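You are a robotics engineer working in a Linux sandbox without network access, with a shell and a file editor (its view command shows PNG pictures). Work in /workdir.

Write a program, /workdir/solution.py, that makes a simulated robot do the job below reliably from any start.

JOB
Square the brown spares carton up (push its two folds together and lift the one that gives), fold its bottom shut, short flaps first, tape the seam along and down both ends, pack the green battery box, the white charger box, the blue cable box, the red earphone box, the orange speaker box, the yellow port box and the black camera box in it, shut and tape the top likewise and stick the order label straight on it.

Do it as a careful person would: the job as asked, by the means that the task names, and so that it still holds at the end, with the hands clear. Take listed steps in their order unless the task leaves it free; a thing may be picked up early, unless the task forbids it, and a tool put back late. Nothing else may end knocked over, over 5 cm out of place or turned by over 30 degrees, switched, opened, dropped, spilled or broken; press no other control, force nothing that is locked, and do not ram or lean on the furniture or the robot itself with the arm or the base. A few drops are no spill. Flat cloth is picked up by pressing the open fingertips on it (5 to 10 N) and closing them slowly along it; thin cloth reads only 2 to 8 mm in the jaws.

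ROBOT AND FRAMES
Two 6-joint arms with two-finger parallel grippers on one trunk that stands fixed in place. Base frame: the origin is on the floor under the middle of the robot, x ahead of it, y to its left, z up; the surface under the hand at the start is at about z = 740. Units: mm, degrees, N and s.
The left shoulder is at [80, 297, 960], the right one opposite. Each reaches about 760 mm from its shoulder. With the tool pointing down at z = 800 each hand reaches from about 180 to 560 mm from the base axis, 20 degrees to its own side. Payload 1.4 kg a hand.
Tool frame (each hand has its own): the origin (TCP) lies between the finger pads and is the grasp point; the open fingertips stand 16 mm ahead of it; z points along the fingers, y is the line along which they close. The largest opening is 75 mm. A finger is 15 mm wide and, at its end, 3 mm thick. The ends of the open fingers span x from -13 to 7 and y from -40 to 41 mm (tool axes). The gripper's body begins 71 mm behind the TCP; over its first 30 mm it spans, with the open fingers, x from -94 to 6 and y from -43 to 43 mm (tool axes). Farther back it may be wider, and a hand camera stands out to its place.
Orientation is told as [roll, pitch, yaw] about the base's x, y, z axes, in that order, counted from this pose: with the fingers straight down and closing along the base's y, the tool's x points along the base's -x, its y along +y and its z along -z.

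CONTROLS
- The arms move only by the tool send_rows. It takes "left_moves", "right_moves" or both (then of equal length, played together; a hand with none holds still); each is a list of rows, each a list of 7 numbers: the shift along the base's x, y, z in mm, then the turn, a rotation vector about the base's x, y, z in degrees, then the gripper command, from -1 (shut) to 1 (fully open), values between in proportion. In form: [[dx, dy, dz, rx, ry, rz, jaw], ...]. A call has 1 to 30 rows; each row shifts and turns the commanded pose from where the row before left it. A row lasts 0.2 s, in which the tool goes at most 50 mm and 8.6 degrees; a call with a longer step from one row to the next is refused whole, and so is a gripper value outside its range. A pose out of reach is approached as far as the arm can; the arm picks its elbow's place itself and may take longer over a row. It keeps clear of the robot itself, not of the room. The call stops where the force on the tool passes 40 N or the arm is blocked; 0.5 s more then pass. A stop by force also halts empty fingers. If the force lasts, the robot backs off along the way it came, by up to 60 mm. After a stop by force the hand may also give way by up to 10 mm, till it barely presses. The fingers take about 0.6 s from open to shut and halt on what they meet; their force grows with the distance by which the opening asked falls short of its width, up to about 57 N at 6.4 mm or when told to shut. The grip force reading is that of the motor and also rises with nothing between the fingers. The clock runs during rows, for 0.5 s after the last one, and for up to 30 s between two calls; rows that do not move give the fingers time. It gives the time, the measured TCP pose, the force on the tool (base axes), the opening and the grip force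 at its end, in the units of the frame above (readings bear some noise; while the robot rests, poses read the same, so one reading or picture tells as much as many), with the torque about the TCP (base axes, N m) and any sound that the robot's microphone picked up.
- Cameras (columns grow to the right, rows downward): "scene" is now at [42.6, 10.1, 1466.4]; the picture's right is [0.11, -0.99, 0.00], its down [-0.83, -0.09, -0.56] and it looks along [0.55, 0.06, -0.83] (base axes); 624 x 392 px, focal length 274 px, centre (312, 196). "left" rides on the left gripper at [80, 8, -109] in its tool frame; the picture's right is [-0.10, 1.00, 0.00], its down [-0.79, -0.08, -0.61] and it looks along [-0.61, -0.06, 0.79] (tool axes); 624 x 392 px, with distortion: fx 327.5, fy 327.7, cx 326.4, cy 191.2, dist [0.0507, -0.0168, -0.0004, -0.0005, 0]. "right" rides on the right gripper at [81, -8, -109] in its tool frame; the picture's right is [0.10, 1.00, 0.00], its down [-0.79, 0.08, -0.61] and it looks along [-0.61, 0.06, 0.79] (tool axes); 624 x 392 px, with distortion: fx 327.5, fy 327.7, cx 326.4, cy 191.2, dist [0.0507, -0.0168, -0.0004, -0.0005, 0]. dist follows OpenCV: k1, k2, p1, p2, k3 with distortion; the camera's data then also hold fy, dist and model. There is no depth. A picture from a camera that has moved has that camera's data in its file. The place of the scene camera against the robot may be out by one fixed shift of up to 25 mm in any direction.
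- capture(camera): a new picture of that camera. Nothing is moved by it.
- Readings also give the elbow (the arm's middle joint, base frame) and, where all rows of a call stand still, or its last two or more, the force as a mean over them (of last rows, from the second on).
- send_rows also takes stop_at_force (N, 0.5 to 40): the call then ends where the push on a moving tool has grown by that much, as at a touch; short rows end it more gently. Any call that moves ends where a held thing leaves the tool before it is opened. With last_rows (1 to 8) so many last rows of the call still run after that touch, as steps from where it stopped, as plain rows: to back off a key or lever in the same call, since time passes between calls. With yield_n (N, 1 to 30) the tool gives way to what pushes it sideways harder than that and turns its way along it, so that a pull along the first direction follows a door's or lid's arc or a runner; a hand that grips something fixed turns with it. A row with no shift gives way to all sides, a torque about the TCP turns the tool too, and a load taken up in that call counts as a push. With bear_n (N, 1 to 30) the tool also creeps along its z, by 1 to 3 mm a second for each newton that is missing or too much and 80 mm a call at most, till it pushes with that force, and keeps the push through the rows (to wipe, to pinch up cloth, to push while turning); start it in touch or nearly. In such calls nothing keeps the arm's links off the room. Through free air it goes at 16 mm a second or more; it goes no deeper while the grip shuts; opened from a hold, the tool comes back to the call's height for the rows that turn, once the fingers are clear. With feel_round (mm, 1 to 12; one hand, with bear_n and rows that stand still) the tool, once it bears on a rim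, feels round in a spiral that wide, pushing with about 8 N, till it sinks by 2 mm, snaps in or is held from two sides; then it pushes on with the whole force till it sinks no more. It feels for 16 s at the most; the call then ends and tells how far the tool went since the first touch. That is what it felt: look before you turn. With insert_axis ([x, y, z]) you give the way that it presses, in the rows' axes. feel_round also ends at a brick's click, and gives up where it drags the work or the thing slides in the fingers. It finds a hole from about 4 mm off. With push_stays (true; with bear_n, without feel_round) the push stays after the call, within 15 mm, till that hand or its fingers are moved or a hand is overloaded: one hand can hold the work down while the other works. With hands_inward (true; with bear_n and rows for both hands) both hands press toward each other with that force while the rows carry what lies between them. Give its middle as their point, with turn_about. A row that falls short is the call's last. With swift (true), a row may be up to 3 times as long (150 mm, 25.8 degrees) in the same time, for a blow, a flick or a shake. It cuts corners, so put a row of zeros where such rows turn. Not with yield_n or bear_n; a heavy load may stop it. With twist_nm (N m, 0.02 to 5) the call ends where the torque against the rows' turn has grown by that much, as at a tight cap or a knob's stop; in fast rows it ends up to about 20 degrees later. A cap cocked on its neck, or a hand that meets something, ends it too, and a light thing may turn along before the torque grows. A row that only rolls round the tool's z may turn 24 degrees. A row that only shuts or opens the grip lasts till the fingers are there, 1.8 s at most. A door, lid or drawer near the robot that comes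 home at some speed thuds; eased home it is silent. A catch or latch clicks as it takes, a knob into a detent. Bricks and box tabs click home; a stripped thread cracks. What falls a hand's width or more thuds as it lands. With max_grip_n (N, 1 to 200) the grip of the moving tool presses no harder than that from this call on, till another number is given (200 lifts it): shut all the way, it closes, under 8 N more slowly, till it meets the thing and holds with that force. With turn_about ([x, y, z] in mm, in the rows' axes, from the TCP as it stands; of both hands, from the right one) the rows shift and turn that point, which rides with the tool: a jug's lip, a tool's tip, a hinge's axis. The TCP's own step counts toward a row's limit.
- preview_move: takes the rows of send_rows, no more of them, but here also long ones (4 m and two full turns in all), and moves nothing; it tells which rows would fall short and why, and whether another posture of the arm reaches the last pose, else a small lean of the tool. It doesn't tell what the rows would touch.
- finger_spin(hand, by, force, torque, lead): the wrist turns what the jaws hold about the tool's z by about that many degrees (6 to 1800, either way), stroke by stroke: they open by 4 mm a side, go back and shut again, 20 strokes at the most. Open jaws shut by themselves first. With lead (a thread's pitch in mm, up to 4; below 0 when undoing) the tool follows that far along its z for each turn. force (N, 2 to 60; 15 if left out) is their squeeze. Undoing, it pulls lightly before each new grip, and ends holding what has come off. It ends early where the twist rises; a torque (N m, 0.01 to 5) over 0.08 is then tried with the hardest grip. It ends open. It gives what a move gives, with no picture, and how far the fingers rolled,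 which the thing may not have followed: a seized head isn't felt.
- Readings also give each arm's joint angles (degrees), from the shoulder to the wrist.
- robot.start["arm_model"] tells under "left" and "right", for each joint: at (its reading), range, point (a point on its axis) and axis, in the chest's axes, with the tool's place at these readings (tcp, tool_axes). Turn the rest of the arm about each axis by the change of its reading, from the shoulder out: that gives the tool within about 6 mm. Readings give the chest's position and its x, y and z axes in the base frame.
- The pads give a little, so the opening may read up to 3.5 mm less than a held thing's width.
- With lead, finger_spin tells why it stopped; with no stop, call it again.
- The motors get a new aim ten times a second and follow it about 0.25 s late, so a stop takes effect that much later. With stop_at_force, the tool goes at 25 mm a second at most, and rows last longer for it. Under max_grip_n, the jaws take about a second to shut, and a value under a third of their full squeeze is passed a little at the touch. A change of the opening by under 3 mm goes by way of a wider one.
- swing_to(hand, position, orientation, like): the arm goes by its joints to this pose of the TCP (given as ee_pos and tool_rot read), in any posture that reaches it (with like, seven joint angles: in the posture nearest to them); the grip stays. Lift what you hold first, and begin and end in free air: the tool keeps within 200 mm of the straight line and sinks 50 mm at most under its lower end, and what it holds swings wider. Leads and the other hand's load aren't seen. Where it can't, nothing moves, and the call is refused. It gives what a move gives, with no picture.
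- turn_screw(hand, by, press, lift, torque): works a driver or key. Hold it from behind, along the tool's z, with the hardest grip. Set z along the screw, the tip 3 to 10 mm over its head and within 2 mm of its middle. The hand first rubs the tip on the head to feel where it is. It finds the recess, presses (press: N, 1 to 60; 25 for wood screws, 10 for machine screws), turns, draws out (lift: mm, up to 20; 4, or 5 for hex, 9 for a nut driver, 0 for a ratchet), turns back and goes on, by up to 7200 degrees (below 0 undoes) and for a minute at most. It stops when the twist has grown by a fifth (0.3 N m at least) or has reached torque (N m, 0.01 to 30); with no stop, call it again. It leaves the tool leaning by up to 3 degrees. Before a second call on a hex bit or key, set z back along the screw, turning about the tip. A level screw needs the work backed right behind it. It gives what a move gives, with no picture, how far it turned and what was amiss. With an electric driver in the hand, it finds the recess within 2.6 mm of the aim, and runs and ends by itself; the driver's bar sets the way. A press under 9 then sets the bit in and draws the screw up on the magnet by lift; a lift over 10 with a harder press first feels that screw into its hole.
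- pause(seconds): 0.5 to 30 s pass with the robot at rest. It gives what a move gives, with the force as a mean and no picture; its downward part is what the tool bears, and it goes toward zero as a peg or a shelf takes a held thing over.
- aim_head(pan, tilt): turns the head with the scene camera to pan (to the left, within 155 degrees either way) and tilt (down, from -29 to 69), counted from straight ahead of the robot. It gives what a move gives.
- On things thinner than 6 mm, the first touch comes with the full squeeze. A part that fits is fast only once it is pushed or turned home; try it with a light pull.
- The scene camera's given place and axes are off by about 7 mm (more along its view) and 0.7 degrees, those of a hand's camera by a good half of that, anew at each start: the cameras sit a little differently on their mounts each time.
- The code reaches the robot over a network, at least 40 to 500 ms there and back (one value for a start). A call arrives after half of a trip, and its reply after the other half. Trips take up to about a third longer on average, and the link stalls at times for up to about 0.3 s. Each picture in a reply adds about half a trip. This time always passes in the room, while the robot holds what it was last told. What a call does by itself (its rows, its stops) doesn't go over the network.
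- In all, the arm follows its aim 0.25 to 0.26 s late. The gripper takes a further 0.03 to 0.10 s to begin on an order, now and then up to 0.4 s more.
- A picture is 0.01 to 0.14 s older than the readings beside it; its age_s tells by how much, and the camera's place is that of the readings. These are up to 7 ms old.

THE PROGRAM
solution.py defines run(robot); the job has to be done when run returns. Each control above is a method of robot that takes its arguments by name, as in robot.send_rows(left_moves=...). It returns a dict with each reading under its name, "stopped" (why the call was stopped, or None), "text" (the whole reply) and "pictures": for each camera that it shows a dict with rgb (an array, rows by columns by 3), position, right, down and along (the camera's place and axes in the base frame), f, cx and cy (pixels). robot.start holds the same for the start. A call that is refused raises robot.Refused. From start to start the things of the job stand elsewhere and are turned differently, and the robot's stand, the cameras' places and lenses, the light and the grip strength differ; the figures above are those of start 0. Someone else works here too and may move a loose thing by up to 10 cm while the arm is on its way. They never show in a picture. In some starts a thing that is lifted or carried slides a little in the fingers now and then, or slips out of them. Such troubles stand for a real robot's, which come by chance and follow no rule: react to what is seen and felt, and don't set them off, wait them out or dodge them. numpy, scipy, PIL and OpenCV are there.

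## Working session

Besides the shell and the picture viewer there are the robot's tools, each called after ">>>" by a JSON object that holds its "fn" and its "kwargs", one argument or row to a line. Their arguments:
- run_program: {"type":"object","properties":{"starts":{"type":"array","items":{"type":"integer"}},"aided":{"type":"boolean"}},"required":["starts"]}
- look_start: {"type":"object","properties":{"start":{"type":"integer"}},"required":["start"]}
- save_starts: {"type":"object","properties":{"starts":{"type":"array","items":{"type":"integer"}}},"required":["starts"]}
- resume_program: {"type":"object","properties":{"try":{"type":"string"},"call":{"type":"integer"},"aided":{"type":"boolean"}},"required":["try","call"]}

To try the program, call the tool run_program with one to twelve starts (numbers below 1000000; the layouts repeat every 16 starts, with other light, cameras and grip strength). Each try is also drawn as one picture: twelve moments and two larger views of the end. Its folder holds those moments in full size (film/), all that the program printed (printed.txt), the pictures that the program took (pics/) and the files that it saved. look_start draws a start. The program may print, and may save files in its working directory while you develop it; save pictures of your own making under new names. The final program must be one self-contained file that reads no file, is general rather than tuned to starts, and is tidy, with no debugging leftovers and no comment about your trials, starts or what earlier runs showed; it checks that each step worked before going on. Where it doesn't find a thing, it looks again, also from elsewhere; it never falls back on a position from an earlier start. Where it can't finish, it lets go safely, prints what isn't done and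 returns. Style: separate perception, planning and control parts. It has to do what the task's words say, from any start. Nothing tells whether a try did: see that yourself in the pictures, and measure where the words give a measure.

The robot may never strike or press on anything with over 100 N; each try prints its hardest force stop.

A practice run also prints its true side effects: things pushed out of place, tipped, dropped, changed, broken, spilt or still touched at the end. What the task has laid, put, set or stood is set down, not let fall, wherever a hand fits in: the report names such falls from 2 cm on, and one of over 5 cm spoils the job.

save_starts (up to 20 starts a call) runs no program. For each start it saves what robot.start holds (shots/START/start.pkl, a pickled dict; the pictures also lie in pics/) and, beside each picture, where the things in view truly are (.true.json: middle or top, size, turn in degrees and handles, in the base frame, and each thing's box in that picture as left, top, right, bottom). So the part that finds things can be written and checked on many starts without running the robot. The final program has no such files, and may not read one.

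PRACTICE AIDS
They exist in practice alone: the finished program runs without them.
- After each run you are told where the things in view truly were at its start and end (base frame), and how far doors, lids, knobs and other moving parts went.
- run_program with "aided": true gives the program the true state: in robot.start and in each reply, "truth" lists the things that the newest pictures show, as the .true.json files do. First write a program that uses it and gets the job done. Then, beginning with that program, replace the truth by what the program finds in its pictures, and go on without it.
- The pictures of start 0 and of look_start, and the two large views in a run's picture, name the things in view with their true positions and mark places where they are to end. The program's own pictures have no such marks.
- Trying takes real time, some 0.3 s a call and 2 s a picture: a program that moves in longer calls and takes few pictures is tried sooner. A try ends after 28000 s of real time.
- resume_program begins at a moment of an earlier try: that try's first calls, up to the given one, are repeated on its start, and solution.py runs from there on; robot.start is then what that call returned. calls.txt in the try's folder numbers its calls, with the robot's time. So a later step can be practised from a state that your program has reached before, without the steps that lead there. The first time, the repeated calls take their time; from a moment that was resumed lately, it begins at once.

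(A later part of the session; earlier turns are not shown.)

```bash
cd /workdir && cat p/g_plan.py
```

```text
# ======================================================================================================
# Planning: choosing postures, places and routes
# ======================================================================================================

def gun_load(grasp):
    return Load(Gun.WEIGHT, grasp.inv()(Gun.MASS_CENTRE), Gun.blocks(grasp.inv()))


def box_load(box, grasp):
    return Load(0.6, grasp.inv().p, [box.at(grasp.inv())])


def best_of(choices, rate, enough=9.0):
    """The first choice that rates high enough, or else the best one; and its rating."""
    best = (None, -np.inf)
    for choice in choices:
        rating = rate(choice)
        if rating > best[1]:
            best = (choice, rating)
        if rating >= enough:
            break
    return best


class Planner:
    """Chooses how each move is made, so that the joints reach and nothing is hit."""

    # For each box, in the order of packing: how far from the carton's middle it is meant to go, along it and across it.
    END = 73
    STOWAGE = {"green": (END, 30), "blue": (END, -31), "yellow": (END, 30), "red": (0, 34), "white": (0, -28), "black": (0, 34), "orange": (0, -28)}
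    ROUTE_ROOM = 25.0

    def __init__(self, world, arms):
        self.world, self.arms = world, arms

    # ---- rating

    def judge(self, touched=(), ignored=(), extra=()):
        """A function that tells how much room (mm) or joint travel (degrees), whichever is less, aims leave a hand.

        The fingers may touch the table and the things named in touched.
        """
        for_fingers = Solids(self.world.obstacles("table", *touched, *ignored) + list(extra))
        for_body, for_guard = Solids(self.world.obstacles(*ignored) + list(extra)), Solids([World.PLATE])

        def ease(hand, aims, load=Load()):
            kin = self.arms[hand].kin
            postures = [kin.inverse(aim.pose) for aim in aims]
            margin = min(kin.margin(q) for q in postures) - 1
            if margin < 0:
                return margin - 20
            balls = [np.vstack([kin.balls(q, aim.jaw), carried(aim.pose, load.balls)]) for q, aim in zip(postures, aims)]
            return min(margin, for_fingers.clearance(np.vstack([b[:FINGER_BALLS] for b in balls])),
                       for_body.clearance(np.vstack([b[FINGER_BALLS:] for b in balls])),
                       for_guard.clearance(np.vstack([carried(aim.pose, GUARD) for aim in aims])) - 3)
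        return ease

    def choose(self, hand, move, choices, states, ease=None):
        """A move with its first arguments bound to the choice that suits all of the states."""
        ease = ease or self.judge(ignored=["carton"])
        choice, rating = best_of(choices, lambda choice: ease(hand, [move(*choice, *state) for state in states]))
        trace("choose", hand, getattr(move, "func", move).__name__, choice, rating)
        if rating < 0:
            raise Failed(f"the {hand} hand has no room for its move")
        return partial(move, *choice)

    # ---- routes

    def route(self, hand, start, goal, jaw, other):
        """Postures that lead a hand from one posture to an aim, clear of the things and of the other arm's balls."""
        arm = self.arms[hand]
        end = arm.kin.inverse(goal.pose)
        if arm.kin.margin(end) < -2:
            raise Failed(f"the {hand} hand cannot reach {goal.pose.p.round()}")
        solids = Solids(self.world.obstacles())

        def room(q):
            balls = arm.balls(q, jaw)
            return min(solids.clearance(balls), between(balls, other) - 10)

        first, last = room(start) - 3, room(end) - 3

        def spare(path):
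            worst = 0.0
            for index in sorted(range(1, len(path) - 1), key=lambda index: index % 4):
                worst = min(worst, room(path[index]) - min(self.ROUTE_ROOM, first + 3 * index, last + 3 * (len(path) - 1 - index)))
                if worst < -20:
                    break
            return worst

        path, rating = best_of((self.spaced(arm.kin, [start, *vias, end]) for vias in self.detours(hand, start, end)), spare, -1.0)
        if rating < -1: trace("route", hand, rating)
        if rating < -15:
            raise Failed(f"the {hand} hand finds no clear way to {goal.pose.p.round()}")
        return path

    def raised(self, hand, q, by):
        """A posture with the hand about so much higher."""
        kin = self.arms[hand].kin
        above = kin.inverse(kin.forward(q).shifted(UP * by))
        return above if kin.margin(above) > 2 else np.clip(q - vec(0, by / 12, by / 8, 0, 0, 0), kin.LOW + 25 * np.eye(6)[2], kin.HIGH)

    def detours(self, hand, start, end):
        """Lists of postures to go by, the plainest first."""
        kin, raised = self.arms[hand].kin, partial(self.raised, hand)
        yield []
        for by in (60, 130, 220):
            yield from ([raised((start + end) / 2, by)], [raised(start, by)], [raised(end, by)], [raised(start, by), raised(end, by)])
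        rest = kin.inverse(resting(hand).pose)
        for by in (60, 150):
            yield [raised(start, by), rest, raised(end, by)]
        chance = np.random.default_rng(0)
        for _ in range(60):
            yield [np.clip(raised(q, 80) + chance.normal(size=6) * (20, 10, 15, 25, 25, 20), kin.LOW + 25, kin.HIGH - 5) for q in (start, end)]

    @staticmethod
    def spaced(kin, corners):
        """Postures along straight lines between the given ones, half a row apart at full speed."""
        path = [corners[0]]
        for a, b in zip(corners, corners[1:]):
            poses = [kin.forward(q) for q in np.linspace(a, b, 4)]
            far, turn = np.max([one.gap(two) for one, two in zip(poses, poses[1:])], axis=0) * 3
            path += list(np.linspace(a, b, 2 + int(max(far / 22, turn / 3.9, np.abs(b - a).max() / 4)))[1:])

    def apart(self, paths):
        """Whether both arms can go their ways at the same time."""
        return all(between(*[self.arms[hand].balls(path[round(share * (len(path) - 1))], OPEN) for hand, path in paths.items()]) > 30
                   for share in np.linspace(0.05, 0.95, 14))

    # ---- looking

    def view(self, hand, target, distance):
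        heading = self.heading(hand, target)
        choices = [(0, pitch, heading + turn, distance + farther)
                   for farther in (0, 60, 120) for pitch in (15, 5, -5, -15, -25, -35) for turn in (0, -40, 40)]
        return self.choose(hand, viewing, choices, [(target,)], lambda *way: self.judge()(*way) / 2)(target)

    def view_from(self, hand, target, distance, direction, angle):
        """A sideways hand's view of a target, from about an angle off a direction."""
        def off(choice):
            return abs(math.degrees(math.acos(unit(viewing(*choice, target).pose(EYE) - target) @ direction)) - angle)
        side = SIDE[hand]
        choices = [(side * roll, pitch, -side * yaw, distance)
                   for roll in range(-30, 61, 15) for pitch in range(-60, 31, 15) for yaw in range(60, 136, 15)]
        return self.choose(hand, viewing, sorted(choices, key=off), [(target,)], lambda *way: self.judge()(*way) / 2)(target)

    def calibration_views(self, hand):
        """Views of the flat carton from postures that differ widely in every joint."""
        side, ease, views = SIDE[hand], self.judge(), []
        for roll, pitch, yaw, distance, aside in ((-35, 10, 0, 340, 60), (-50, 30, 50, 360, 0), (-10, -20, 55, 300, 80),
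                                                  (10, 50, 90, 300, 80), (25, 40, -110, 300, 80), (10, -20, -110, 300, 80)):
            target = self.world.carton.pose.p + (0, side * aside, 0)
            nudges = sorted(itertools.product((0, -12, 12), (0, -12, 12), (0, -15, 15)), key=np.count_nonzero)
            view, rating = best_of((viewing(side * roll + a, pitch + b, side * yaw + c, distance, target) for a, b, c in nudges),
                                   lambda aim: ease(hand, [aim, aim.shifted(-UP * 25)]), 5.0)
            if rating > 1:
                views.append(view)
        return views

    @staticmethod
    def nearer(point):
        return "left" if point[1] > 0 else "right"

    def heading(self, hand, point):
        return atan2(*(point - self.arms[hand].kin.base)[1::-1])

    # ---- the carton

    def work_place(self):
        """The level frame on the table where the carton is worked on, with x along the seam as it is taped."""
        table = self.world.table.p
        x, y = max(420, table[0] - World.TABLE_SIZE[0] / 2 + 140), np.clip(table[1] + 55, -20, 20)
        heading = np.interp(x, (420, 490), (-27, -36))
        nudges = sorted(itertools.product((0, 10, -10, 20), (0, -15, 15, -30), range(-16, 9, 4)), key=lambda nudge: np.abs(nudge) @ (1, 1, 3))
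        place, rating = best_of((level(x + dx, y + dy, TABLE, heading + turn) for dx, dy, turn in nudges),
                                lambda place: min(map(self.taping_ease, self.lids(place))))
        trace("work", place.p, place.yaw, rating)
        return place

    def open_carton(self):
        """The carton as it is to stand for packing: near the table's edge, where the hands reach down into it."""
        x = max(370, self.world.table.p[0] - World.TABLE_SIZE[0] / 2 + 95)
        return Carton(level(x, -20, TABLE + Carton.LID, 90), flaps=(0, 0, 0, 0, 90, 90, 90, 90))

    @staticmethod
    def lids(work):
        """The carton's upper end at the place of work: upright, and standing on its top flaps."""
        return [work.shifted(UP * (2 * Carton.LID + flaps)) for flaps in (0, Carton.FLAP)]

    def squaring(self, ground, ignored=()):
        """The frame between the places where the folds are pushed, that frame once the walls stand and both hands' moves; and their rating."""
        ease = self.judge(ignored=["carton", *ignored])
        shift = np.clip(ground.p[1] + 20, 0, 70)

        def rated(along):
            first = ground @ Pose((along, 0, 0))
            last = first @ Pose((0, -shift, 0))
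            left = best_of((-10, -25, -35, -45), lambda pitch: ease("left", [
                bracing(pitch, first, 2, 0, 8, 50), bracing(pitch, first, 2, 0, 5), bracing(pitch, first, 2, 0, -25),
                bracing(pitch, last, 95, 0, 0, 20), bracing(pitch, last, 95, 0, 130, 150)]))
            right = best_of(itertools.product((-20, -32), (24, 18)), lambda choice: ease("right", [
                caging(*choice, first, 2, 0, 0, 12, 60), caging(*choice, first, 2, 0, 0, 12), caging(*choice, first, 60),
                caging(*choice, last, 95), caging(*choice, last, 140)]))
            return (first, last, partial(bracing, left[0]), partial(caging, *right[0])), min(left[1], right[1])
        return best_of(map(rated, (0, -12, 25)), lambda plan: plan[1], 6.0)[0]

    def flat_place(self):
        """Where the flat carton has to lie to leave the right hand room beside the gun."""
        places = (self.world.carton.ground @ Pose((0, aside, 0)) for aside in (0, 20, 35, 50, 65))
        return best_of(places, lambda ground: self.squaring(ground, Box.SIZES)[1], 6.0)[0]

    def carton_slide(self, ground):
        """The left hand's move that draws the flat carton to a place, and the points on it where that begins and ends."""
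        points = [frame((0, 60, 6)) for frame in (self.world.carton.ground, ground @ Pose((0, 8, 0)))]
        postures = [(from_rpy(-25, pitch, 0),) for pitch in (0, -12, -25, -40)]
        return self.choose("left", sliding, postures, [(point, 0, high) for point in points for high in (0, 45)]), *points

    def turning(self, goal):
        """The carton's frames and the hands' moves that turn it over toward a place.

        A carton that lies askew, or leaves the hands no room for that, is swivelled there instead: if need be, by its long walls first.
        """
        carton = self.world.carton
        ways = [(swivelling(carton.across, goal), TO_SWIVEL)]
        if not carton.askew:
            ways.insert(0, (tumbling(carton, goal), TO_TIP if carton.stands else TO_RAISE))
        elif carton.stands:
            quarter = math.copysign(90, carton.across.yaw)
            ways.append((swivelling(carton.across.moved(0, 0, -quarter), goal, -quarter / 2), BY_LONG_WALLS))
        for frames, hold in ways:
            with contextlib.suppress(Failed):
                return frames, self.pinches(frames, hold)
        raise Failed("the hands have no room to turn the carton")

    def pinches(self, frames, hold):
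        """For each hand, how it pinches the carton through its frames."""
        if frames[-1][1]:
            pitches = sorted(itertools.product(range(-80, -39, 5), range(-25, 31, 5)), key=lambda pair: abs(pair[1] - pair[0] - 80))
        else:
            pitches = [(pitch, pitch) for pitch in (-20, -35, -5, -50, 10, -65, 25, -80)]
        choices = [(hold, lean, *pair) for pair in pitches for lean in (37, 30, 24)]
        states = [(*frames[0], 0, 35), *frames[::2], frames[-1], (*frames[-1], 0, 35)]
        return {hand: self.choose(hand, partial(pinching, hand), choices, states) for hand in HANDS}

    def short_folds(self, lid):
        states = [(lid, *state) for state in SHORT_FOLD[::2] + SHORT_RELEASE[-1:]]
        return {hand: self.choose(hand, partial(folding_short, hand), [(12,), (17,), (22,), (27,)], states) for hand in HANDS}

    def long_folds(self, lid):
        states = [(lid, 0, 0, 40), (lid, 40), (lid, 90)]
        choices = {"left": [(25, -40), (25, -48)], "right": [(45, -10), (45, -22), (45, 5), (38, -30)]}
        return {hand: self.choose(hand, partial(folding_long, hand), choices[hand], states) for hand in HANDS}

    def flap_way(self, hand, asides, states):
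        """A hand's aims as it leads the carton through states by one of the flaps that stand so far aside."""
        choices = [(aside, pitch) for pitch in (-20, -10, -30, -40, -52) for aside in asides]
        grip = self.choose(hand, gripping_flap, choices, [(*states[0], 45, 50), *states, (*states[-1], 45, 50)])
        return [grip(*state) for state in states]

    def drawing(self, goal):
        """The left hand's way as it brings the carton's lid to a goal by a long flap."""
        aside, lid = (Carton.WIDE + Carton.CARD) / 2, self.world.carton.lid
        return {"left": self.flap_way("left", (-aside, aside), [(lid.toward(goal, share), 0) for share in np.linspace(0, 1, 5)])}

    def truing(self, goal):
        """Both hands' ways as they pull the standing carton square by its short flaps, and to a place."""
        carton = self.world.carton
        first = carton.across.shifted(UP * (Carton.LID - 5))
        states = [(first.toward(level(*goal[:2], first.p[2]), share), carton.slant - share * (carton.slant + math.copysign(4, carton.slant)))
                  for share in np.linspace(0, 1, 5)]
        return {hand: self.flap_way(hand, [SIDE[hand] * (Carton.LONG + Carton.CARD) / 2], states) for hand in HANDS}

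    # ---- the gun and the label

    def taping_ease(self, lid):
        """How well a lid lies for both hands to tape it."""
< truncated 1 character >       ease = self.judge(ignored=["carton", "gun", *Box.SIZES], extra=[World.leaflet(self.world.board, deep=100)])
        grasp = gun_grasp(20, 180)
        return min(self.stroke_ease(lid, grasp, ease), self.steady(lid, grasp, ease)[1])

    def stroke_ease(self, lid, grasp, ease):
        """How a stroke over a lid rates.  It is at the near edge that the wrist comes closest to the robot's post."""
        arm, rating = self.arms["right"], ease("right", stroke(grasp, lid, TAPE_CORNERS), gun_load(grasp))
        at_edge = arm.kin.inverse(stroke(grasp, lid, TAPE_OUT)[-1].pose)
        return rating if at_edge is None else min(rating, 0.6 * off_post(arm.nominal.forward(at_edge)) - 1)

    def steady(self, lid, grasp, ease=None):
        """How the left hand steadies a lid, out of the way of the gun and the right arm; and its rating."""
        ease = ease or self.judge(ignored=["carton"])
        swept = np.vstack([self.arms["right"].outline(aim, gun_load(grasp)) for aim in stroke(grasp, lid, TAPE_CORNERS)])
        moves = (partial(steadying, lean, pitch, lid) for lean in (38, 50) for pitch in (-20, -32, -44))
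        return best_of(moves, lambda move: min(ease("left", [move()]), between(self.arms["left"].outline(move()), swept) - 27))

    def tape_grasp(self, lid, place):
        """The grasp on the gun that suits a stroke over a lid and the place where it lies, and its rating."""
        ease = self.judge(ignored=["carton", "gun"])
        return best_of((gun_grasp(pitch, 180) for pitch in (20, 14)),
                       lambda grasp: min(self.stroke_ease(lid, grasp, ease), ease("right", reaching_gun(place, grasp))), 0.0)

    def carry_grasp(self, places, ease=None):
        """The grasp that takes the gun from one lying place to another, and its rating."""
        ease = ease or self.judge(ignored=["gun"])
        return best_of((gun_grasp(pitch, 0) for pitch in (30, 20, 10, 0)),
                       lambda grasp: ease("right", [aim for place in places for aim in reaching_gun(place, grasp)]))

    def gun_parking(self, work):
        """Where the gun can lie, turned so that it can be taken for taping, and out of the way of all else."""
        home = self.world.gun
        ease = self.judge(ignored=["gun", "carton", *Box.SIZES], extra=[Block(work, (250, 180, 540))])
        zones = Solids(self.work_zones(work) + [Label.feeder(self.world.feeder), World.leaflet(self.world.board)])
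        boxes = Solids(self.world.boxes.values())
        at_label = np.vstack([carried(holding_label(30, self.world.feeder, *state).pose, hand_balls(30)) for state in LABEL_APPROACH])

        def limits(place):
            """The room for the gun and for the two grasps on it, the quickest to work out first."""
            balls = np.vstack([block.balls for block in Gun.blocks(place)])
            bonus = 4 * (boxes.clearance(balls) > 20)
            yield bonus + min(zones.clearance(balls), Solids(Gun.blocks(place)).clearance(at_label), self.world.on_table(balls[:, :3]), 18) - 5
            yield bonus + ease("right", reaching_gun(place, gun_grasp(20, 180)))
            yield bonus + self.carry_grasp([home, place], ease)[1] + 4

        places = [level(x, home.p[1] + dy, home.p[2], yaw) for x in range(330, 531, 10) for dy in range(-60, 101, 10) for yaw in (80, 92, 68, 56)]
        best, rating = None, 0.0
        for place in sorted(places, key=lambda place: abs(place.p[0] - 450) + abs(place.p[1] + 390) / 2):
            if all(limit > rating for limit in limits(place)):
                best, rating = place, min(limits(place))
        trace("parking", best, rating)
        if best is None:
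            raise Failed("there is no room to lay the gun ready")
        return best

    def label_moves(self):
        """Where the label goes in the lid's frame, how the right hand holds it and how the left presses it; and their rating."""
        lid, label, ease = self.world.carton.lid, self.world.feeder, self.judge(touched=["feeder", "carton"])

        def rated(along, skew):
            place = lid @ Pose((along, -42, 0))
            laying = [holding_label(skew, place, *state) for state in LABEL_LAY + LABEL_LEAVE]
            right = ease("right", [holding_label(skew, label, *state) for state in LABEL_APPROACH + LABEL_LIFT] + laying)
            outline = np.vstack([self.arms["right"].outline(aim) for aim in laying[len(LABEL_LAY) - 1:]])

            def beside(posture):
                aims = [dabbing(*posture, place, *spot) for spot in ((42, 0), (45, 60, 60), (45, -25), (-45, -25))]
                return min(ease("left", aims), between(self.arms["left"].outline(aims[0]), outline) - 3)
            posture, left = best_of([(35, -25), (35, -40), (45, -32), (45, -45), (25, -50), (45, -20), (55, -30)], beside)
            return (lid.inv() @ place, partial(holding_label, skew), partial(dabbing, *posture)), min(left, right)
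        return best_of(itertools.starmap(rated, itertools.product((25, 45, 0), (30, 38, 45, 22))), lambda plan: plan[1])[0]

    # ---- the boxes

    @staticmethod
    def work_zones(work):
        """The room on the table that the carton and the gun sweep at the place of work."""
        turning = [Block(level(*work.p, yaw), (265, 195, 200)) for yaw in np.linspace(-90, work.yaw, 5)]
        return turning + [Block(level(*work.p), (290, 265, 200)), Block(work, (380, 70, 200))]

    @staticmethod
    def squaring_zones(ground, work):
        """The room that the fingers need beside the flat carton, and the carton on its way to the place of work."""
        sweep = [Block(ground.toward(level(*work.p), share), (285, 260, 200)) for share in (0.3, 0.6)]
        return sweep + [span(ground, (-45, 35), (-340, 165), (0, 100))]

    def stowing(self, name, hand):
        """The best places for a box in the upright carton.  Each hand reaches the end that is away from its own side."""
        meant = np.multiply(self.STOWAGE[name], (SIDE[hand], 1))
        rated = []
        for spot in itertools.product((self.END * SIDE[hand], *range(-24, 25, 4)), (meant[1], *range(-45, 46, 15))):
            box, room = self.stowed(name, spot)
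            rated.append((min(room, 13) - np.linalg.norm(spot - meant) / 10, box))
        best = max(rating for rating, _ in rated)
        return [box.at(self.world.carton.lid @ box.pose) for rating, box in sorted(rated, key=lambda pair: -pair[0])[:2] if rating > best - 1]

    def stowed(self, name, spot):
        """A box at a spot in the lid's frame, on the bottom or on another box.

        Also tells how many mm it has to spare: beside it, under the short flaps as they are bent in, and before it would tip.
        """
        half, packed = np.divide(Box.SIZES[name], 2), list(self.world.packed.values())
        gaps = [(np.abs(spot - box.pose.p[:2]) - half[:2] - np.ptp(box.corners, axis=0)[:2] / 2).max() for box in packed]
        under = max((box for box, gap in zip(packed, gaps) if gap < 0), key=lambda box: box.top[2], default=None)
        bottom = under.top[2] if under else Carton.CARD * (1 + (abs(spot[0]) > 30)) - 2 * Carton.LID
        to_wall = vec(Carton.LONG, Carton.WIDE) / 2 - np.abs(spot) - half[:2]
        below_hinge = -1.5 * Carton.CARD - bottom - 2 * half[2]
        rooms = [gap for box, gap in zip(packed, gaps) if box.top[2] > bottom + 3]
        rooms += [to_wall[1] - 12, max(below_hinge - 54, math.hypot(to_wall[0], below_hinge) - Carton.FLAP + 4), below_hinge - 18]
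        if under:
            rooms.append((under.size / 2 - np.abs(under.pose.inv()((*spot, 0))))[:2].min() - 8)
        return Box(name, Pose((*spot, bottom + half[2]))), min(rooms)

    def packing(self, box):
        """The hand, the grasp, the place in the upright carton and the way there for a box; None if it cannot be taken as it lies."""
        carton = self.world.carton
        ease = self.judge(ignored=["carton", box.name], extra=Carton(carton.pose).panels()[:8])
        hand = self.nearer(box.pose.p)

        def choices():
            for stowed in self.stowing(box.name, hand):
                pitches = (35, 30, 40) if abs(carton.lid.inv()(stowed.pose.p)[0]) > 50 else (0, 6, -6)
                for pitch, turn in itertools.product(pitches, (0, 180)):
                    grasp, place = box_grasp(box, turn, pitch), stowed.at(stowed.pose.moved(0, 0, turn + 90 - 90 * SIDE[hand]))
                    if ease(hand, reaching(box, grasp)) > 3:
                        for last, first in itertools.product((0, 6, 12), (12, 22, 32)):
                            yield hand, grasp, place, lowering(first, last, place, grasp, carton.lid)
        plan, rating = best_of(choices(), lambda plan: ease(hand, plan[3]), 3.5)
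        return plan if rating > -3 else None

    def foreseen(self, name, gun):
        """A planner for the time when the named box is to be packed."""
        world, order = copy.copy(self.world), list(self.STOWAGE)
        world.carton, world.gun = self.open_carton(), gun
        world.boxes = {other: box for other, box in world.boxes.items() if other in order[order.index(name):]}
        return Planner(world, self.arms)

    def grasps(self, box):
        """The hands and grasps that can take a box as it lies, the surest first."""
        ease = self.judge(ignored=[box.name])
        hands = [hand for hand in HANDS if box.pose.p[1] * SIDE[hand] > -120]
        for skews, pitch in itertools.product(((0,), (-14, 14), (-27, 27), (-38, 38)), (0, 15, 28, 38, 47, -15)):
            for skew, turn, hand in itertools.product(skews, (0, 180, 90, 270), hands):
                grasp = box_grasp(box, turn + skew, pitch)
                if box_width(box, grasp) < OPEN - 9 and ease(hand, reaching(box, grasp)) > 3:
                    yield hand, grasp

    def within_reach(self, box):
        """Whether a box can be taken, if need be after it has been drawn nearer."""
        if any(self.grasps(box)):
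            return True
        slide = self.slide(box)
        return slide is not None and any(self.grasps(slide[-1]))

    def lane(self, box):
        """The room in front of a box through which it is reached, or drawn nearer."""
        return span(level(*box.pose.p, self.heading(self.nearer(box.pose.p + (0, 50, 0)), box.pose.p)), (-170, 30), (-55, 55), (-50, 50))

    def restaging(self, box, zones, later):
        """The hand, the grasp, a place outside the zones and the way there, for a box that the planner later has to pack; or None."""
        ease = self.judge(ignored=[box.name])
        by_pitch = itertools.groupby(self.grasps(box), lambda found: round(found[1].R[2, 2], 2))
        grasps = [found for _, alike in itertools.islice(by_pitch, 4) for found in itertools.islice(alike, 3)]
        lanes = [self.lane(other) for other in self.world.boxes.values()
                 if other.name != box.name and min(np.linalg.norm(other.pose.p - arm.kin.base) for arm in self.arms.values()) > 600]
        for suits, spared in ((later.packing, lanes), (later.packing, []), (lambda place: zones and any(later.grasps(place)), [])):
            for hand, grasp in grasps:
                for place in itertools.islice(self.free_places(box, hand, grasp, zones + spared), 300):
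                    way = reaching(place, grasp, 16)
                    if ease(hand, way) > 4 and suits(place):
                        return hand, grasp, place, way
        return None

    def free_places(self, box, hand, grasp, zones):
        """A box at places on the table that leave room round it, the handiest first."""
        x, y = World.TABLE_SIZE[:2] / 2 - 30
        spots = self.world.table(grid((-x, x), (-y, y), box.size[2] / 2, 44).reshape(-1, 3))
        away = np.linalg.norm((spots - self.arms[hand].kin.base)[:, :2], axis=1)
        things = Solids(self.world.obstacles("table", *Box.SIZES) + zones
                        + [Block(other.pose, other.size + 28) for other in self.world.boxes.values() if other.name != box.name])
        rated = []
        for spot, far in zip(spots[away < 640], away[away < 640]):
            room = things.clearance(np.array([(*spot, box.size[1] / 2)]))
            if room > 10:
                rated.append((abs(far - 400) - 4 * min(room, 50), tuple(spot)))
        for (_, spot), turn in itertools.product(sorted(rated), (0, -35, 35, -70, 70)):
            place = box.at(level(*spot, self.heading(hand, vec(*spot)) + turn - atan2(-grasp.R[0, 1], grasp.R[1, 1])))
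            if things.clearance(place.balls) > 10:
                yield place

    def slide(self, box):
        """The hand, its move and the place to which a box that cannot be taken is drawn: if it may be, one where it can.  Or None."""
        slides = itertools.islice(self.slides(box), 12)
        return best_of(slides, lambda slide: any(self.grasps(slide[-1])), 1)[0]

    def slides(self, box):
        ease, things = self.judge(ignored=[box.name]), Solids(self.world.obstacles("table", box.name))
        nearer, least = self.nearer(box.pose.p + (0, 50, 0)), min(things.clearance(box.balls) - 1, 20)
        pulls = sorted(itertools.product(range(30, 151, 20), range(-105, 106, 15)), key=lambda pull: -pull[0] * (0.3 + cos(pull[1])))
        for hand in (nearer, OTHER[nearer]):
            heading = self.heading(hand, box.pose.p)
            postures = [from_rpy(0, -pitch, heading + turn) @ rot_z(spin)
                        for turn in (0, -25, 25, -50, 50) for pitch in (25, 35, 45, 52, 58, 65, 15) for spin in (90, -90)]
            postures = [R for R in postures if ease(hand, [sliding(R, box.top, 0, high) for high in (0, 45)]) > 0]
            for far, turn in pulls if postures else ():
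                way = [box.at(box.pose.shifted(rot_z(heading + turn) @ (-far * share, 0, 0))) for share in np.linspace(0, 1, 6)]
                if min(things.clearance(stage.balls) for stage in way) > least and self.world.on_table(way[-1].corners) > 10:
                    points = np.linspace(*slide_points(box, way[-1]), 3)
                    R, rating = best_of(postures, lambda R: ease(hand, [sliding(R, point) for point in points]))
                    if rating > 0:
                        yield hand, partial(sliding, R), way[-1]

    def retreat(self, hand, start, jaw, other):
        """The aims of the short way that best frees a hand from the things and from the other arm's balls."""
        arm, solids = self.arms[hand], Solids(self.world.obstacles())
        pose = arm.kin.forward(start)
        ways = (UP / 2 - pose.R[:, 2], UP, UP + (0, SIDE[hand], 0))
        ends = [arm.kin.inverse(pose.shifted(unit(way) * far)) for far in (60, 130, 210) for way in ways]

        def room(q):
            balls = arm.balls(q, jaw)
            return min(solids.clearance(balls), between(balls, other) - 20)
        end, _ = best_of([q for q in ends if arm.kin.margin(q) > -2] + [self.raised(hand, start, 60)], room, 15.0)
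        return [Aim(arm.kin.forward(q), jaw) for q in self.spaced(arm.kin, [start, end])]
```

```bash
cd /workdir && cat p/h_control.py && cat p/f_moves.py
```

```text
# ======================================================================================================
# Control
# ======================================================================================================

class Arm(ArmModel):
    """Turns aims into commands that allow for the arm's errors, its friction and its softness."""

    FRICTION = vec(0.42, 1.12, 1.0, 1.0, 1.1, 0.97)
    DROOP = vec(0, 0.18, 0.1, 0, 0, 0)

    def __init__(self, hand, start):
        super().__init__(hand)
        self.read(start)
        self.mount = self.read_pose.inv() @ Camera(start["pictures"][hand]).pose
        self.restart(self.width)

    def read(self, readings):
        self.joints = np.delete(np.array(readings[self.hand + "_joint angles"], float), 2)
        self.read_pose = Pose(readings[self.hand + "_ee_pos"], from_rpy(*readings[self.hand + "_tool_rot"]))
        self.width = readings[self.hand + "_gripper_width"]

    def restart(self, jaw):
        """Go on from the measured pose, as the robot does after a stop."""
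        self.command, self.sent, self.wanted = self.read_pose, self.joints, self.joints
        self.lead, self.lag = np.zeros(6), np.zeros(6)
        self.aim = Aim(self.kin.forward(self.wanted), jaw)

    def correct(self, errors):
        self.errors, self.kin = errors, Kinematics(self.hand, errors)
        self.aim = Aim(self.kin.forward(self.wanted), self.aim.jaw)

    def trim(self):
        """Up to the next journey, make up for what more friction than usual holds the joints back by.  The hand must be free."""
        self.lag = np.clip(self.lag + 0.9 * (self.wanted - self.angles), -1, 1)

    @property
    def torque(self):
        """What the joints exert beyond the arm's own weight and friction."""
        return np.radians(self.sent - self.joints - self.lead * self.FRICTION - self.lag + self.DROOP) * self.STIFFNESS

    @property
    def angles(self):
        return self.joints - slack(self.joints, self.lead) - self.FLEX * self.torque

    @property
    def pose(self):
        return self.kin.forward(self.angles)

    @property
    def point(self):
        """Where the working point is."""
        return self.pose(self.aim.at)

    @property
    def miss(self):
        """From where the working point should be to where it is."""
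        return self.point - self.aim.pose(self.aim.at)

    @property
    def strain(self):
        """How far the command lies beyond the aim."""
        return self.command.gap(self.aim.pose)[0]

    def push(self):
        """The force that the hand exerts at its working point."""
        trust = 1 / (np.radians(self.FRICTION) * self.STIFFNESS)
        levers = self.levers(self.angles, self.aim.at)
        return np.linalg.lstsq(levers * trust[:, None], (self.torque - self.burden(self.angles)) * trust, rcond=None)[0]

    def lacking(self, direction):
        """The further force along a direction that would bring the working point to its aim."""
        levers = self.levers(self.angles, self.aim.at) @ direction
        return -self.miss @ direction / np.sum(1000 * levers ** 2 / self.STIFFNESS)

    def step_to(self, aim):
        """The shift and the turn of the command that lead on to an aim."""
        q = self.kin.inverse(aim.pose)
        if self.kin.margin(q) < -6:
            raise Failed(f"the {self.hand} hand cannot reach {aim.pose.p.round()}")
        self.lead = np.clip(self.lead + (q - self.wanted) / 0.25, -1, 1)
        self.wanted, self.aim = q, aim
        q = q + slack(q, self.lead) + self.lead * self.FRICTION + self.lag - self.DROOP + self.give(q, aim)
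        self.sent = np.clip(q, self.kin.LOW + vec(1, 1, 17, 0.5, 1, 1), self.kin.HIGH - 0.5)
        command = self.nominal.forward(self.sent)
        before, self.command = self.command, command.shifted((max(0, -off_post(command)), 0, 0))
        return np.r_[self.command.p - before.p, to_rotvec(self.command.R @ before.R.T)]


class Rig:
    """Both arms."""

    ROW_TIME, ROWS, SETTLING, ROW_SHIFT, ROW_TURN = 0.2, 30, 2, 49.0, 8.4

    def __init__(self, robot):
        self.robot, self.heard = robot, ""
        self.arms = {hand: Arm(hand, robot.start) for hand in HANDS}
        self.adrift = set()

    def call(self, control, **arguments):
        try:
            return getattr(self.robot, control)(**arguments)
        except self.robot.Refused as refusal:
            raise Failed(f"the robot has refused a call: {refusal}") from None

    def take(self, reply):
        self.heard += str(reply.get("heard", ""))
        for arm in self.arms.values():
            arm.read(reply)
        return reply

    def play(self, tracks, **options):
        """Play one aim a row for each hand in tracks."""
        for hand, track in tracks.items():
            kin = self.arms[hand].kin
            if min(kin.margin(kin.inverse(aim.pose)) for aim in track) < -6:
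                raise Failed(f"a move of the {hand} hand leads out of its reach")
        rows, strains = {hand: [] for hand in tracks}, []
        for aims in zip(*tracks.values()):
            steps = [self.arms[hand].step_to(aim) for hand, aim in zip(tracks, aims)]
            parts = 1 + int(max(max(np.linalg.norm(s[:3]) / self.ROW_SHIFT, np.linalg.norm(s[3:]) / self.ROW_TURN) for s in steps))
            for hand, aim, step in zip(tracks, aims, steps):
                rows[hand] += [[*map(float, step / parts), float(np.clip(2 * aim.jaw / OPEN - 1, -1, 1))]] * parts
            strains += [max(self.arms[hand].strain for hand in tracks)] * parts
        ends = self.call_ends(strains)
        for first, last in zip([0] + ends, ends):
            settling = self.SETTLING if last < len(strains) else 0
            self.send({hand: rows[hand][first:last] + [[0.0] * 6 + rows[hand][last - 1][6:]] * settling for hand in rows}, options)

    def call_ends(self, strains):
        """After which rows the calls of a long move end: where no arm sags much, or the robot takes it to be blocked."""
        ends, count = [0], len(strains)
        while count - ends[-1] > self.ROWS:
            last = ends[-1] + self.ROWS - self.SETTLING
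            ends.append(min(range(last, max(min(count - self.ROWS, last - 8), ends[-1] + 1) - 1, -1), key=lambda end: max(strains[end - 1], 25)))
        return ends[1:] + [count]

    def send(self, rows, options):
        reply = self.take(self.call("send_rows", **{hand + "_moves": rows[hand] for hand in rows}, **options))
        halted = [hand for hand in HANDS if reply["stopped"] or f"{hand} hand out of reach" in reply["text"]]
        for hand in halted:
            arm = self.arms[hand]
            arm.restart((rows[hand][-1][6] + 1) * OPEN / 2 if hand in rows else arm.aim.jaw)
            self.adrift.add(hand)
            if f"({hand} hand): the held thing left" in reply["text"]:
                arm.load = Load()
        if halted:
            raise Failed(reply["stopped"] or f"the {halted[0]} hand fell short of its way")

    def move(self, speed=120.0, turn=36.0, rest=0, grip=None, **ways):
        """Lead hands through their aims on straight lines, in step with each other, and rest for some rows."""
        ways = {hand: [way] if isinstance(way, Aim) else list(way) for hand, way in ways.items()}
        tracks = {hand: [self.arms[hand].aim] for hand in ways}
        for index in range(max(map(len, ways.values()))):
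            legs = {hand: (tracks[hand][-1], way[min(index, len(way) - 1)]) for hand, way in ways.items()}
            gaps = [a.pose.gap(b.pose) for a, b in legs.values()]
            count = 1 + int(max(max(far / speed, angle / turn) for far, angle in gaps) / self.ROW_TIME)
            for hand, (a, b) in legs.items():
                tracks[hand] += [a.toward(b, (k + 1) / count) for k in range(count)]
        self.play({hand: track[1:] + track[-1:] * rest for hand, track in tracks.items()}, **({"max_grip_n": grip} if grip else {}))

    def follow(self, paths, jaws, rest=1):
        """Lead hands along paths of postures, easing in and out."""
        length = max(len(path) for path in paths.values()) - 1
        count = math.ceil(length / 2) + 2
        pace = np.minimum(np.minimum(np.arange(count) + 1.5, np.arange(count)[::-1] + 0.8), 3)
        tracks = {}
        for hand, path in paths.items():
            self.arms[hand].lag = np.zeros(6)
            places = np.cumsum(pace) / pace.sum() * (len(path) - 1)
            postures = np.column_stack([np.interp(places, np.arange(len(path)), joint) for joint in path.T])
            tracks[hand] = [Aim(self.arms[hand].kin.forward(q), jaws[hand]) for q in postures]
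        self.play({hand: track + track[-1:] * rest for hand, track in tracks.items()})

    def jaws(self, hand, opening, grip=None):
        """Open or shut a hand where it is.  Returns the opening that it comes to."""
        self.move(rest=3, grip=grip, **{hand: self.arms[hand].aim.opened(opening)})
        return self.arms[hand].width

    def listen(self):
        """What has been heard since the last time."""
        heard, self.heard = self.heard, ""
        return heard

    def pause(self, seconds):
        self.take(self.call("pause", seconds=seconds))

    def anchor(self, hand):
        """Make the robot's commanded pose the same as the one reckoned here.  The hand must be in free air."""
        arm = self.arms[hand]
        orientation = Rotation.from_matrix(arm.command.R @ TOOL_DOWN).as_euler("xyz", degrees=True)
        self.take(self.call("swing_to", hand=hand, position=arm.command.p.tolist(), orientation=orientation.tolist(),
                            like=np.insert(arm.sent, 2, 0).tolist()))
        self.adrift.discard(hand)

    def aim_head(self, pan, tilt):
        self.take(self.call("aim_head", pan=pan, tilt=tilt))

    def picture(self, camera):
        return self.call("capture", camera=camera)["pictures"][camera]


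# ======================================================================================================
# Planning: the shapes of the hands' moves
#
# Each function gives one aim.  Its first arguments are the planner's to choose, and the last ones tell
# how far the move has got.
# ======================================================================================================

def viewing(roll, pitch, yaw, distance, target):
    """With a target in the part of the hand's picture that the fingers leave free."""
    R = from_rpy(roll, pitch, yaw)
    return Aim(Pose(target - R @ (EYE + unit((-0.42, 0, 0.9)) * distance), R), OPEN)


def resting(hand):
    """Out of the way, and watching the place of work."""
    return viewing(38 * SIDE[hand], -16, -107 * SIDE[hand], 545, vec(440, 0, 850))


CAGE = 48.0
RISING = ((16, 20), (22, 17), (30, 12), (40, 9), (50, 6))


def rising_fold(corner):
    """Where the fold that gives is at a corner angle, and the direction from there to the other fold."""
    fold = vec(0, -Carton.LONG / 2 - Carton.WIDE * cos(corner), Carton.CARD + Carton.WIDE * sin(corner))
    return fold, unit(vec(0, Carton.LONG / 2, Carton.CARD) - fold)


def bracing(pitch, ground, corner, force=0.0, gap=0.0, high=0.0):
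    """The left fingertips against the fold that stays down: on the table, or so high on the wall above it."""
    R = ground.R @ from_rpy(-np.interp(corner, (40, 60, 95), (20, 30, 38)), pitch, 0)
    inset = high * cos(corner) / sin(corner) if corner > 45 else 0.0
    push = -force * rising_fold(corner)[1] * (1, 1, 0) - UP * (0.0 if high else 1.5)
    return touch(ground((0, Carton.LONG / 2 + 5 + gap - inset, high + 8 * sin(abs(pitch)) - 1.4)), R, ground.R @ push)


def caging(pitch, lean, ground, corner, force=0.0, down=0.0, gap=0.0, high=0.0):
    """The open right hand over the fold that gives, with its outer finger behind that fold."""
    fold, inward = rising_fold(corner)
    lean = np.interp(corner, (12, 30, 90, 140), (lean, 24, 24, 14))
    depth = np.interp(corner, (0, 30), (6.5 - 8 * sin(abs(pitch)), CAGE * sin(lean) - 4))
    out = max((Carton.CARD - depth * cos(corner)) / sin(corner), -0.4 * depth) if corner > 30 else -2.0
    return touch(ground(fold + (0, -out - gap, high - depth)), ground.R @ from_rpy(lean, pitch, 0),
                 ground.R @ inward * force - UP * down, CAGE, -1)


# Ways to pinch the carton: the middle between the hands, and the length and the slope of the line between them.
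# Held behind its middle, the carton goes over by its own weight.
TO_RAISE, TO_TIP = ((-28, 0, 0), Carton.LONG, -0.04), ((-40, 0, -8), Carton.LONG, 0)
TO_SWIVEL, BY_LONG_WALLS = ((0, 0, 22), Carton.LONG, 0), ((0, 0, 22), Carton.WIDE, 0)


def pinching(hand, hold, lean, first, last, frame, turned=0.0, force=0.0, gap=0.0):
    """Fingertips on a wall.  They turn with the carton from their first pitch on, but not beyond the last."""
    side, (middle, length, slope) = SIDE[hand], hold
    outward = side * vec(0, 1, slope)
    point = frame(middle + outward * (length / 2 + 6 + gap)) + UP * 0.6 * max(gap - 8, 0)
    return touch(point, frame.R @ from_rpy(-side * lean, min(first, last - turned), 0), force * (0.06 * UP - frame.R @ outward))


def tumbling(carton, goal):
    """The carton's frames, each with its turn, as it goes over forward, just clear of the table, and on to a place."""
    start = carton.across
    corners = start.inv()(np.vstack(carton.parts()))
    frames = []
    for turned in range(0, 91, 10):
        frame = start.toward(level(*goal), min(turned / 80, 1)) @ Pose(R=rot_y(turned))
        lift = np.interp(turned, (0, 10, 60, 80, 90), (0, 7, 12, 7, -1))
        frames.append((frame.shifted(UP * (TABLE + lift - frame(corners)[:, 2].min())), turned))
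    return frames


def swivelling(start, goal, yaw=0.0):
    """A level frame of the carton as that is lifted and turned about the vertical, on its way to a place."""
    end = level(*goal[:2], start.p[2], yaw)
    return [(start.toward(end, share).shifted(UP * lift), 0)
            for share, lift in ((0, 0), (0, 6), (0.2, 6), (0.4, 6), (0.6, 6), (0.8, 6), (1, 6), (1, -1))]


def folding(hinge, R, radius, angle, force=0.0, gap=0.0):
    """Fingertips on the outside of a flap.  The hinge's frame is level, with y outward."""
    outward = hinge.R @ (0, cos(angle), sin(angle))
    return touch(hinge((0, -radius * sin(angle), radius * cos(angle))) + outward * gap, R, -force * outward)


def folding_short(hand, tilt, lid, angle, *state):
    """On the short flap at the hand's own side.  The lid's x points to the right."""
    side = SIDE[hand]
    hinge = lid @ level(-side * Carton.LONG / 2, 0, -1.5 * Carton.CARD, 90 * side)
    return folding(hinge, lid.R @ rot_x(tilt) @ from_rpy(0, -22, 90 - 90 * side), np.interp(angle, (50, 90), (69, 63)), angle, *state)


SHORT_FOLD = ((0, 0, 50), (0, 0, 25), (20, 2, 16), (40, 3, 11), (65, 3, 8), (90, 3, 6), (110, 3, 8), (130, 3, 10), (147, 3, 11))
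SHORT_RELEASE = ((120, 1, 9), (90, 0, 8), (60, 0, 30), (35, 0, 50))


def folding_long(hand, lean, pitch, lid, angle, *state):
    """On the long flap at the hand's own side.  The lid's x points away from the robot."""
    side = SIDE[hand]
    hinge = lid @ level(HOLD_AT, side * Carton.WIDE / 2, -0.5 * Carton.CARD, 90 - 90 * side)
    radius = 66 if hand == "left" else np.interp(angle, (40, 90), (62, 50))
    return folding(hinge, lid.R @ from_rpy(-side * lean, pitch, 0), radius, angle, *state)


HOLD_AT = -50.0


def straddling(pitch, lid, jaw, lean, force):
    """The left hand with one fingertip on its own long flap, and the other one opening out over the seam."""
    return touch(lid((HOLD_AT, 21, 0.5)), lid.R @ from_rpy(-lean, pitch, 0), -UP * force, jaw, 1)


STRADDLE = ((19, 25, 6), (38, 25, 6), (38, 25, 6), (38, 0, 6), (38, 0, 9), (38, 0, 12))


def steadying(lean, pitch, lid, down=0.0, along=0.0):
    """The left fingertips on the lid, beside the way of the tape."""
    return touch(lid((10, 60, 3)), lid.R @ from_rpy(-lean, pitch, 0), lid.R @ (along, 0, -down))


def gripping_flap(aside, pitch, end, slant=0.0, high=0.0, jaw=0.0):
    """The jaws over the edge of a flap that stands up, so far along the y of a level frame on the carton's upper end."""
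    return Aim(end @ Pose((0, aside, Carton.FLAP - 15 + high), from_rpy(0, pitch, slant)), jaw)


def gun_grasp(pitch, turn):
    """The tool's pose in the gun's frame.  Taping needs the turn of 180, which has the camera over the roll."""
    return Pose((-50, -18, -3), from_rpy(0, -pitch, 0) @ rot_z(turn))


def reaching_gun(gun, grasp):
    """The aims well over the gun's handle, just over it and round it."""
    return [Aim((gun @ grasp).shifted(UP * high), 48) for high in (90, 38, 0)]


def taping(grasp, lid, along, high, lean, push_along=0.0, push_up=0.0):
    """The gun upright over the seam, leaning toward the robot, with its roller's axle at a place in the lid's frame.

    On the upright carton it goes no lower than to where the bottom's tape ends.
    """
    R = lid.R @ axes_along((0, -1, 0), (sin(lean), 0, -cos(lean)))
    gun = Pose(lid((along, 0, max(high, TABLE + 60 - lid.p[2]))) - R @ Gun.ROLLER, R)
    return Aim(gun @ grasp, 0.0, lid.R @ (push_along, 0, push_up), grasp.inv()(Gun.ROLLER))


def stroke(grasp, lid, states):
    return [taping(grasp, lid, *state) for state in states]


TAPE_APPROACH = ((168, 54, 22), (163, -51, 15), (149, -51, 15))
TAPE_STICK = ((136, -51, 15), (136, -51, 15, -2), (136, -51, 15, -4), (136, -51, 15, -5))
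TAPE_UP = ((136, -28, 16, -5.5), (136, -3, 18, -5.5), (136, 5, 20, -3), (136, 10, 21, -1), (132, 15, 22))
TAPE_ON = ((72, 12, 22, 0, -6),)
TAPE_BACK = ((105, 12, 22, 0, -6), (105, 12, 22, 0, -7))
TAPE_ALONG = ((60, 12, 26, -1, -6), (-100, 12, 38, -1, -6))
TAPE_OUT = ((-116, 12, 43, -1, -3), (-127, 12, 47, -1, -1), (-140, 8, 50, -1, 0), (-144, -12, 52, 0, -0.5))
TAPE_IN = ((-136, -14, 52, 2), (-136, -14, 52, 4), (-136, -26, 52, 5), (-136, -54, 52, 5, -1))
TAPE_CUT = tuple((-136, -54, lean, 5) for lean in (43, 38, 33, 28))
TAPE_LEAVE = ((-138, -54, 30), (-160, -54, 25), (-165, 50, 25))
TAPE_CORNERS = (*TAPE_APPROACH[:2], *TAPE_ON, TAPE_ALONG[-1], *TAPE_OUT[2:], TAPE_IN[-1], *TAPE_LEAVE[1:])


def box_grasp(box, turn, pitch):
    """The tool's pose in a box's frame."""
    half = box.size[2] / 2
    high = max(half - 17, 3 + 8 * sin(abs(pitch)) - half)
    return touch(rot_z(turn) @ (7 * sin(pitch), 0, high), from_rpy(0, -pitch, turn)).pose


def box_width(box, grasp):
    """How wide a box is for the fingers."""
    along, across = np.abs(grasp.R[:2, 1])
    return min((box.size[0] + 16 * across) / max(along, 1e-6), (box.size[1] + 16 * along) / max(across, 1e-6))


def reaching(box, grasp, room=22.0):
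    """The aims well over a box, just over it and round it."""
    aim = Aim(box.pose @ grasp, min(box_width(box, grasp) + room, OPEN))
    return [aim.shifted(UP * high - aim.pose.R[:, 2] * back) for high, back in ((15, 55), (12, 14), (0, 0))]


def lowering(first, last, box, grasp, lid):
    """The way of a held box into the open carton: down the middle, and then over to its place.

    The hand leans toward the robot, by the first angle over the flaps and by the last one at the place.
    """
    along, across, high = lid.inv()(box.pose.p)
    over = Carton.FLAP + 20 + box.size[2] / 2 - high
    way = []
    for inward, up, lean in ((1, over, first), (1, 0.6 * over, 0.65 * first), (0.7, 50, max(last, 0.3 * first)), (0, 36, last), (0, 0, last)):
        shift = lid.R @ (-0.14 * along * inward, (0.5 * lean - 0.8 * across) * inward, up + box.size[1] / 2 * sin(lean))
        way.append(Aim(Pose(box.pose.p + shift, from_rotvec(lid.R[:, 0] * lean) @ box.pose.R) @ grasp, box_width(box, grasp) + 8))
    return way


def sliding(R, point, force=0.0, high=0.0):
    """The lower fingertip on top of a thing, to draw it over the table."""
    return touch(point + UP * (2.5 + high), R, -UP * force, 6, -np.sign(R[2, 1]))


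def slide_points(box, place):
    """Where a fingertip begins and ends as it draws a box to a place: behind the middle, or the box would tip over."""
    ahead, limit = box.pose.R.T @ unit(place.top - box.top), np.abs(box.size / 2 - 11)
    behind = box.pose.R @ np.clip(-0.5 * box.size[2] * ahead, -limit, limit)
    return box.top + behind, place.top + behind


def holding_label(skew, label, dip, high=0.0, along=0.0, back=0.0, jaw=0.0):
    """The jaws, nearly level, round the near end of the label."""
    R = label.R @ rot_y(dip) @ rot_z(skew) @ from_rpy(0, -90, 0) @ rot_z(-90)
    return touch(label((along - 41, -14, high)) - R[:, 2] * back, R, jaw=jaw)


LABEL_APPROACH = ((22, 70, 0, 50, 30), (22, -8, 0, 50, 30), (18, -2, 0, 26, 30), (15, 0, 0, 0, 30))
LABEL_LIFT = ((15, 6), (15, 30), (8, 110, -30))
LABEL_LAY = ((5, 90), (10, 55, 12), (15, 40, 9), (22, 25, 4))
LABEL_DABS = ((20, 0), (-2, 0), (-24, 0), (-46, 0), (-46, -25), (-46, 25), (46, 25), (46, -25))
LABEL_LEAVE = ((30, 18, 3, 0, 14), (30, 18, 3, 25, 14), (30, 30, 3, 45, 14))


def dabbing(lean, pitch, label, along, across, high=0.0, force=0.0):
    """The left fingertips on the label."""
    return touch(label((along, across, 3 + high)), label.R @ from_rpy(-lean, pitch, 0), -UP * force)
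```

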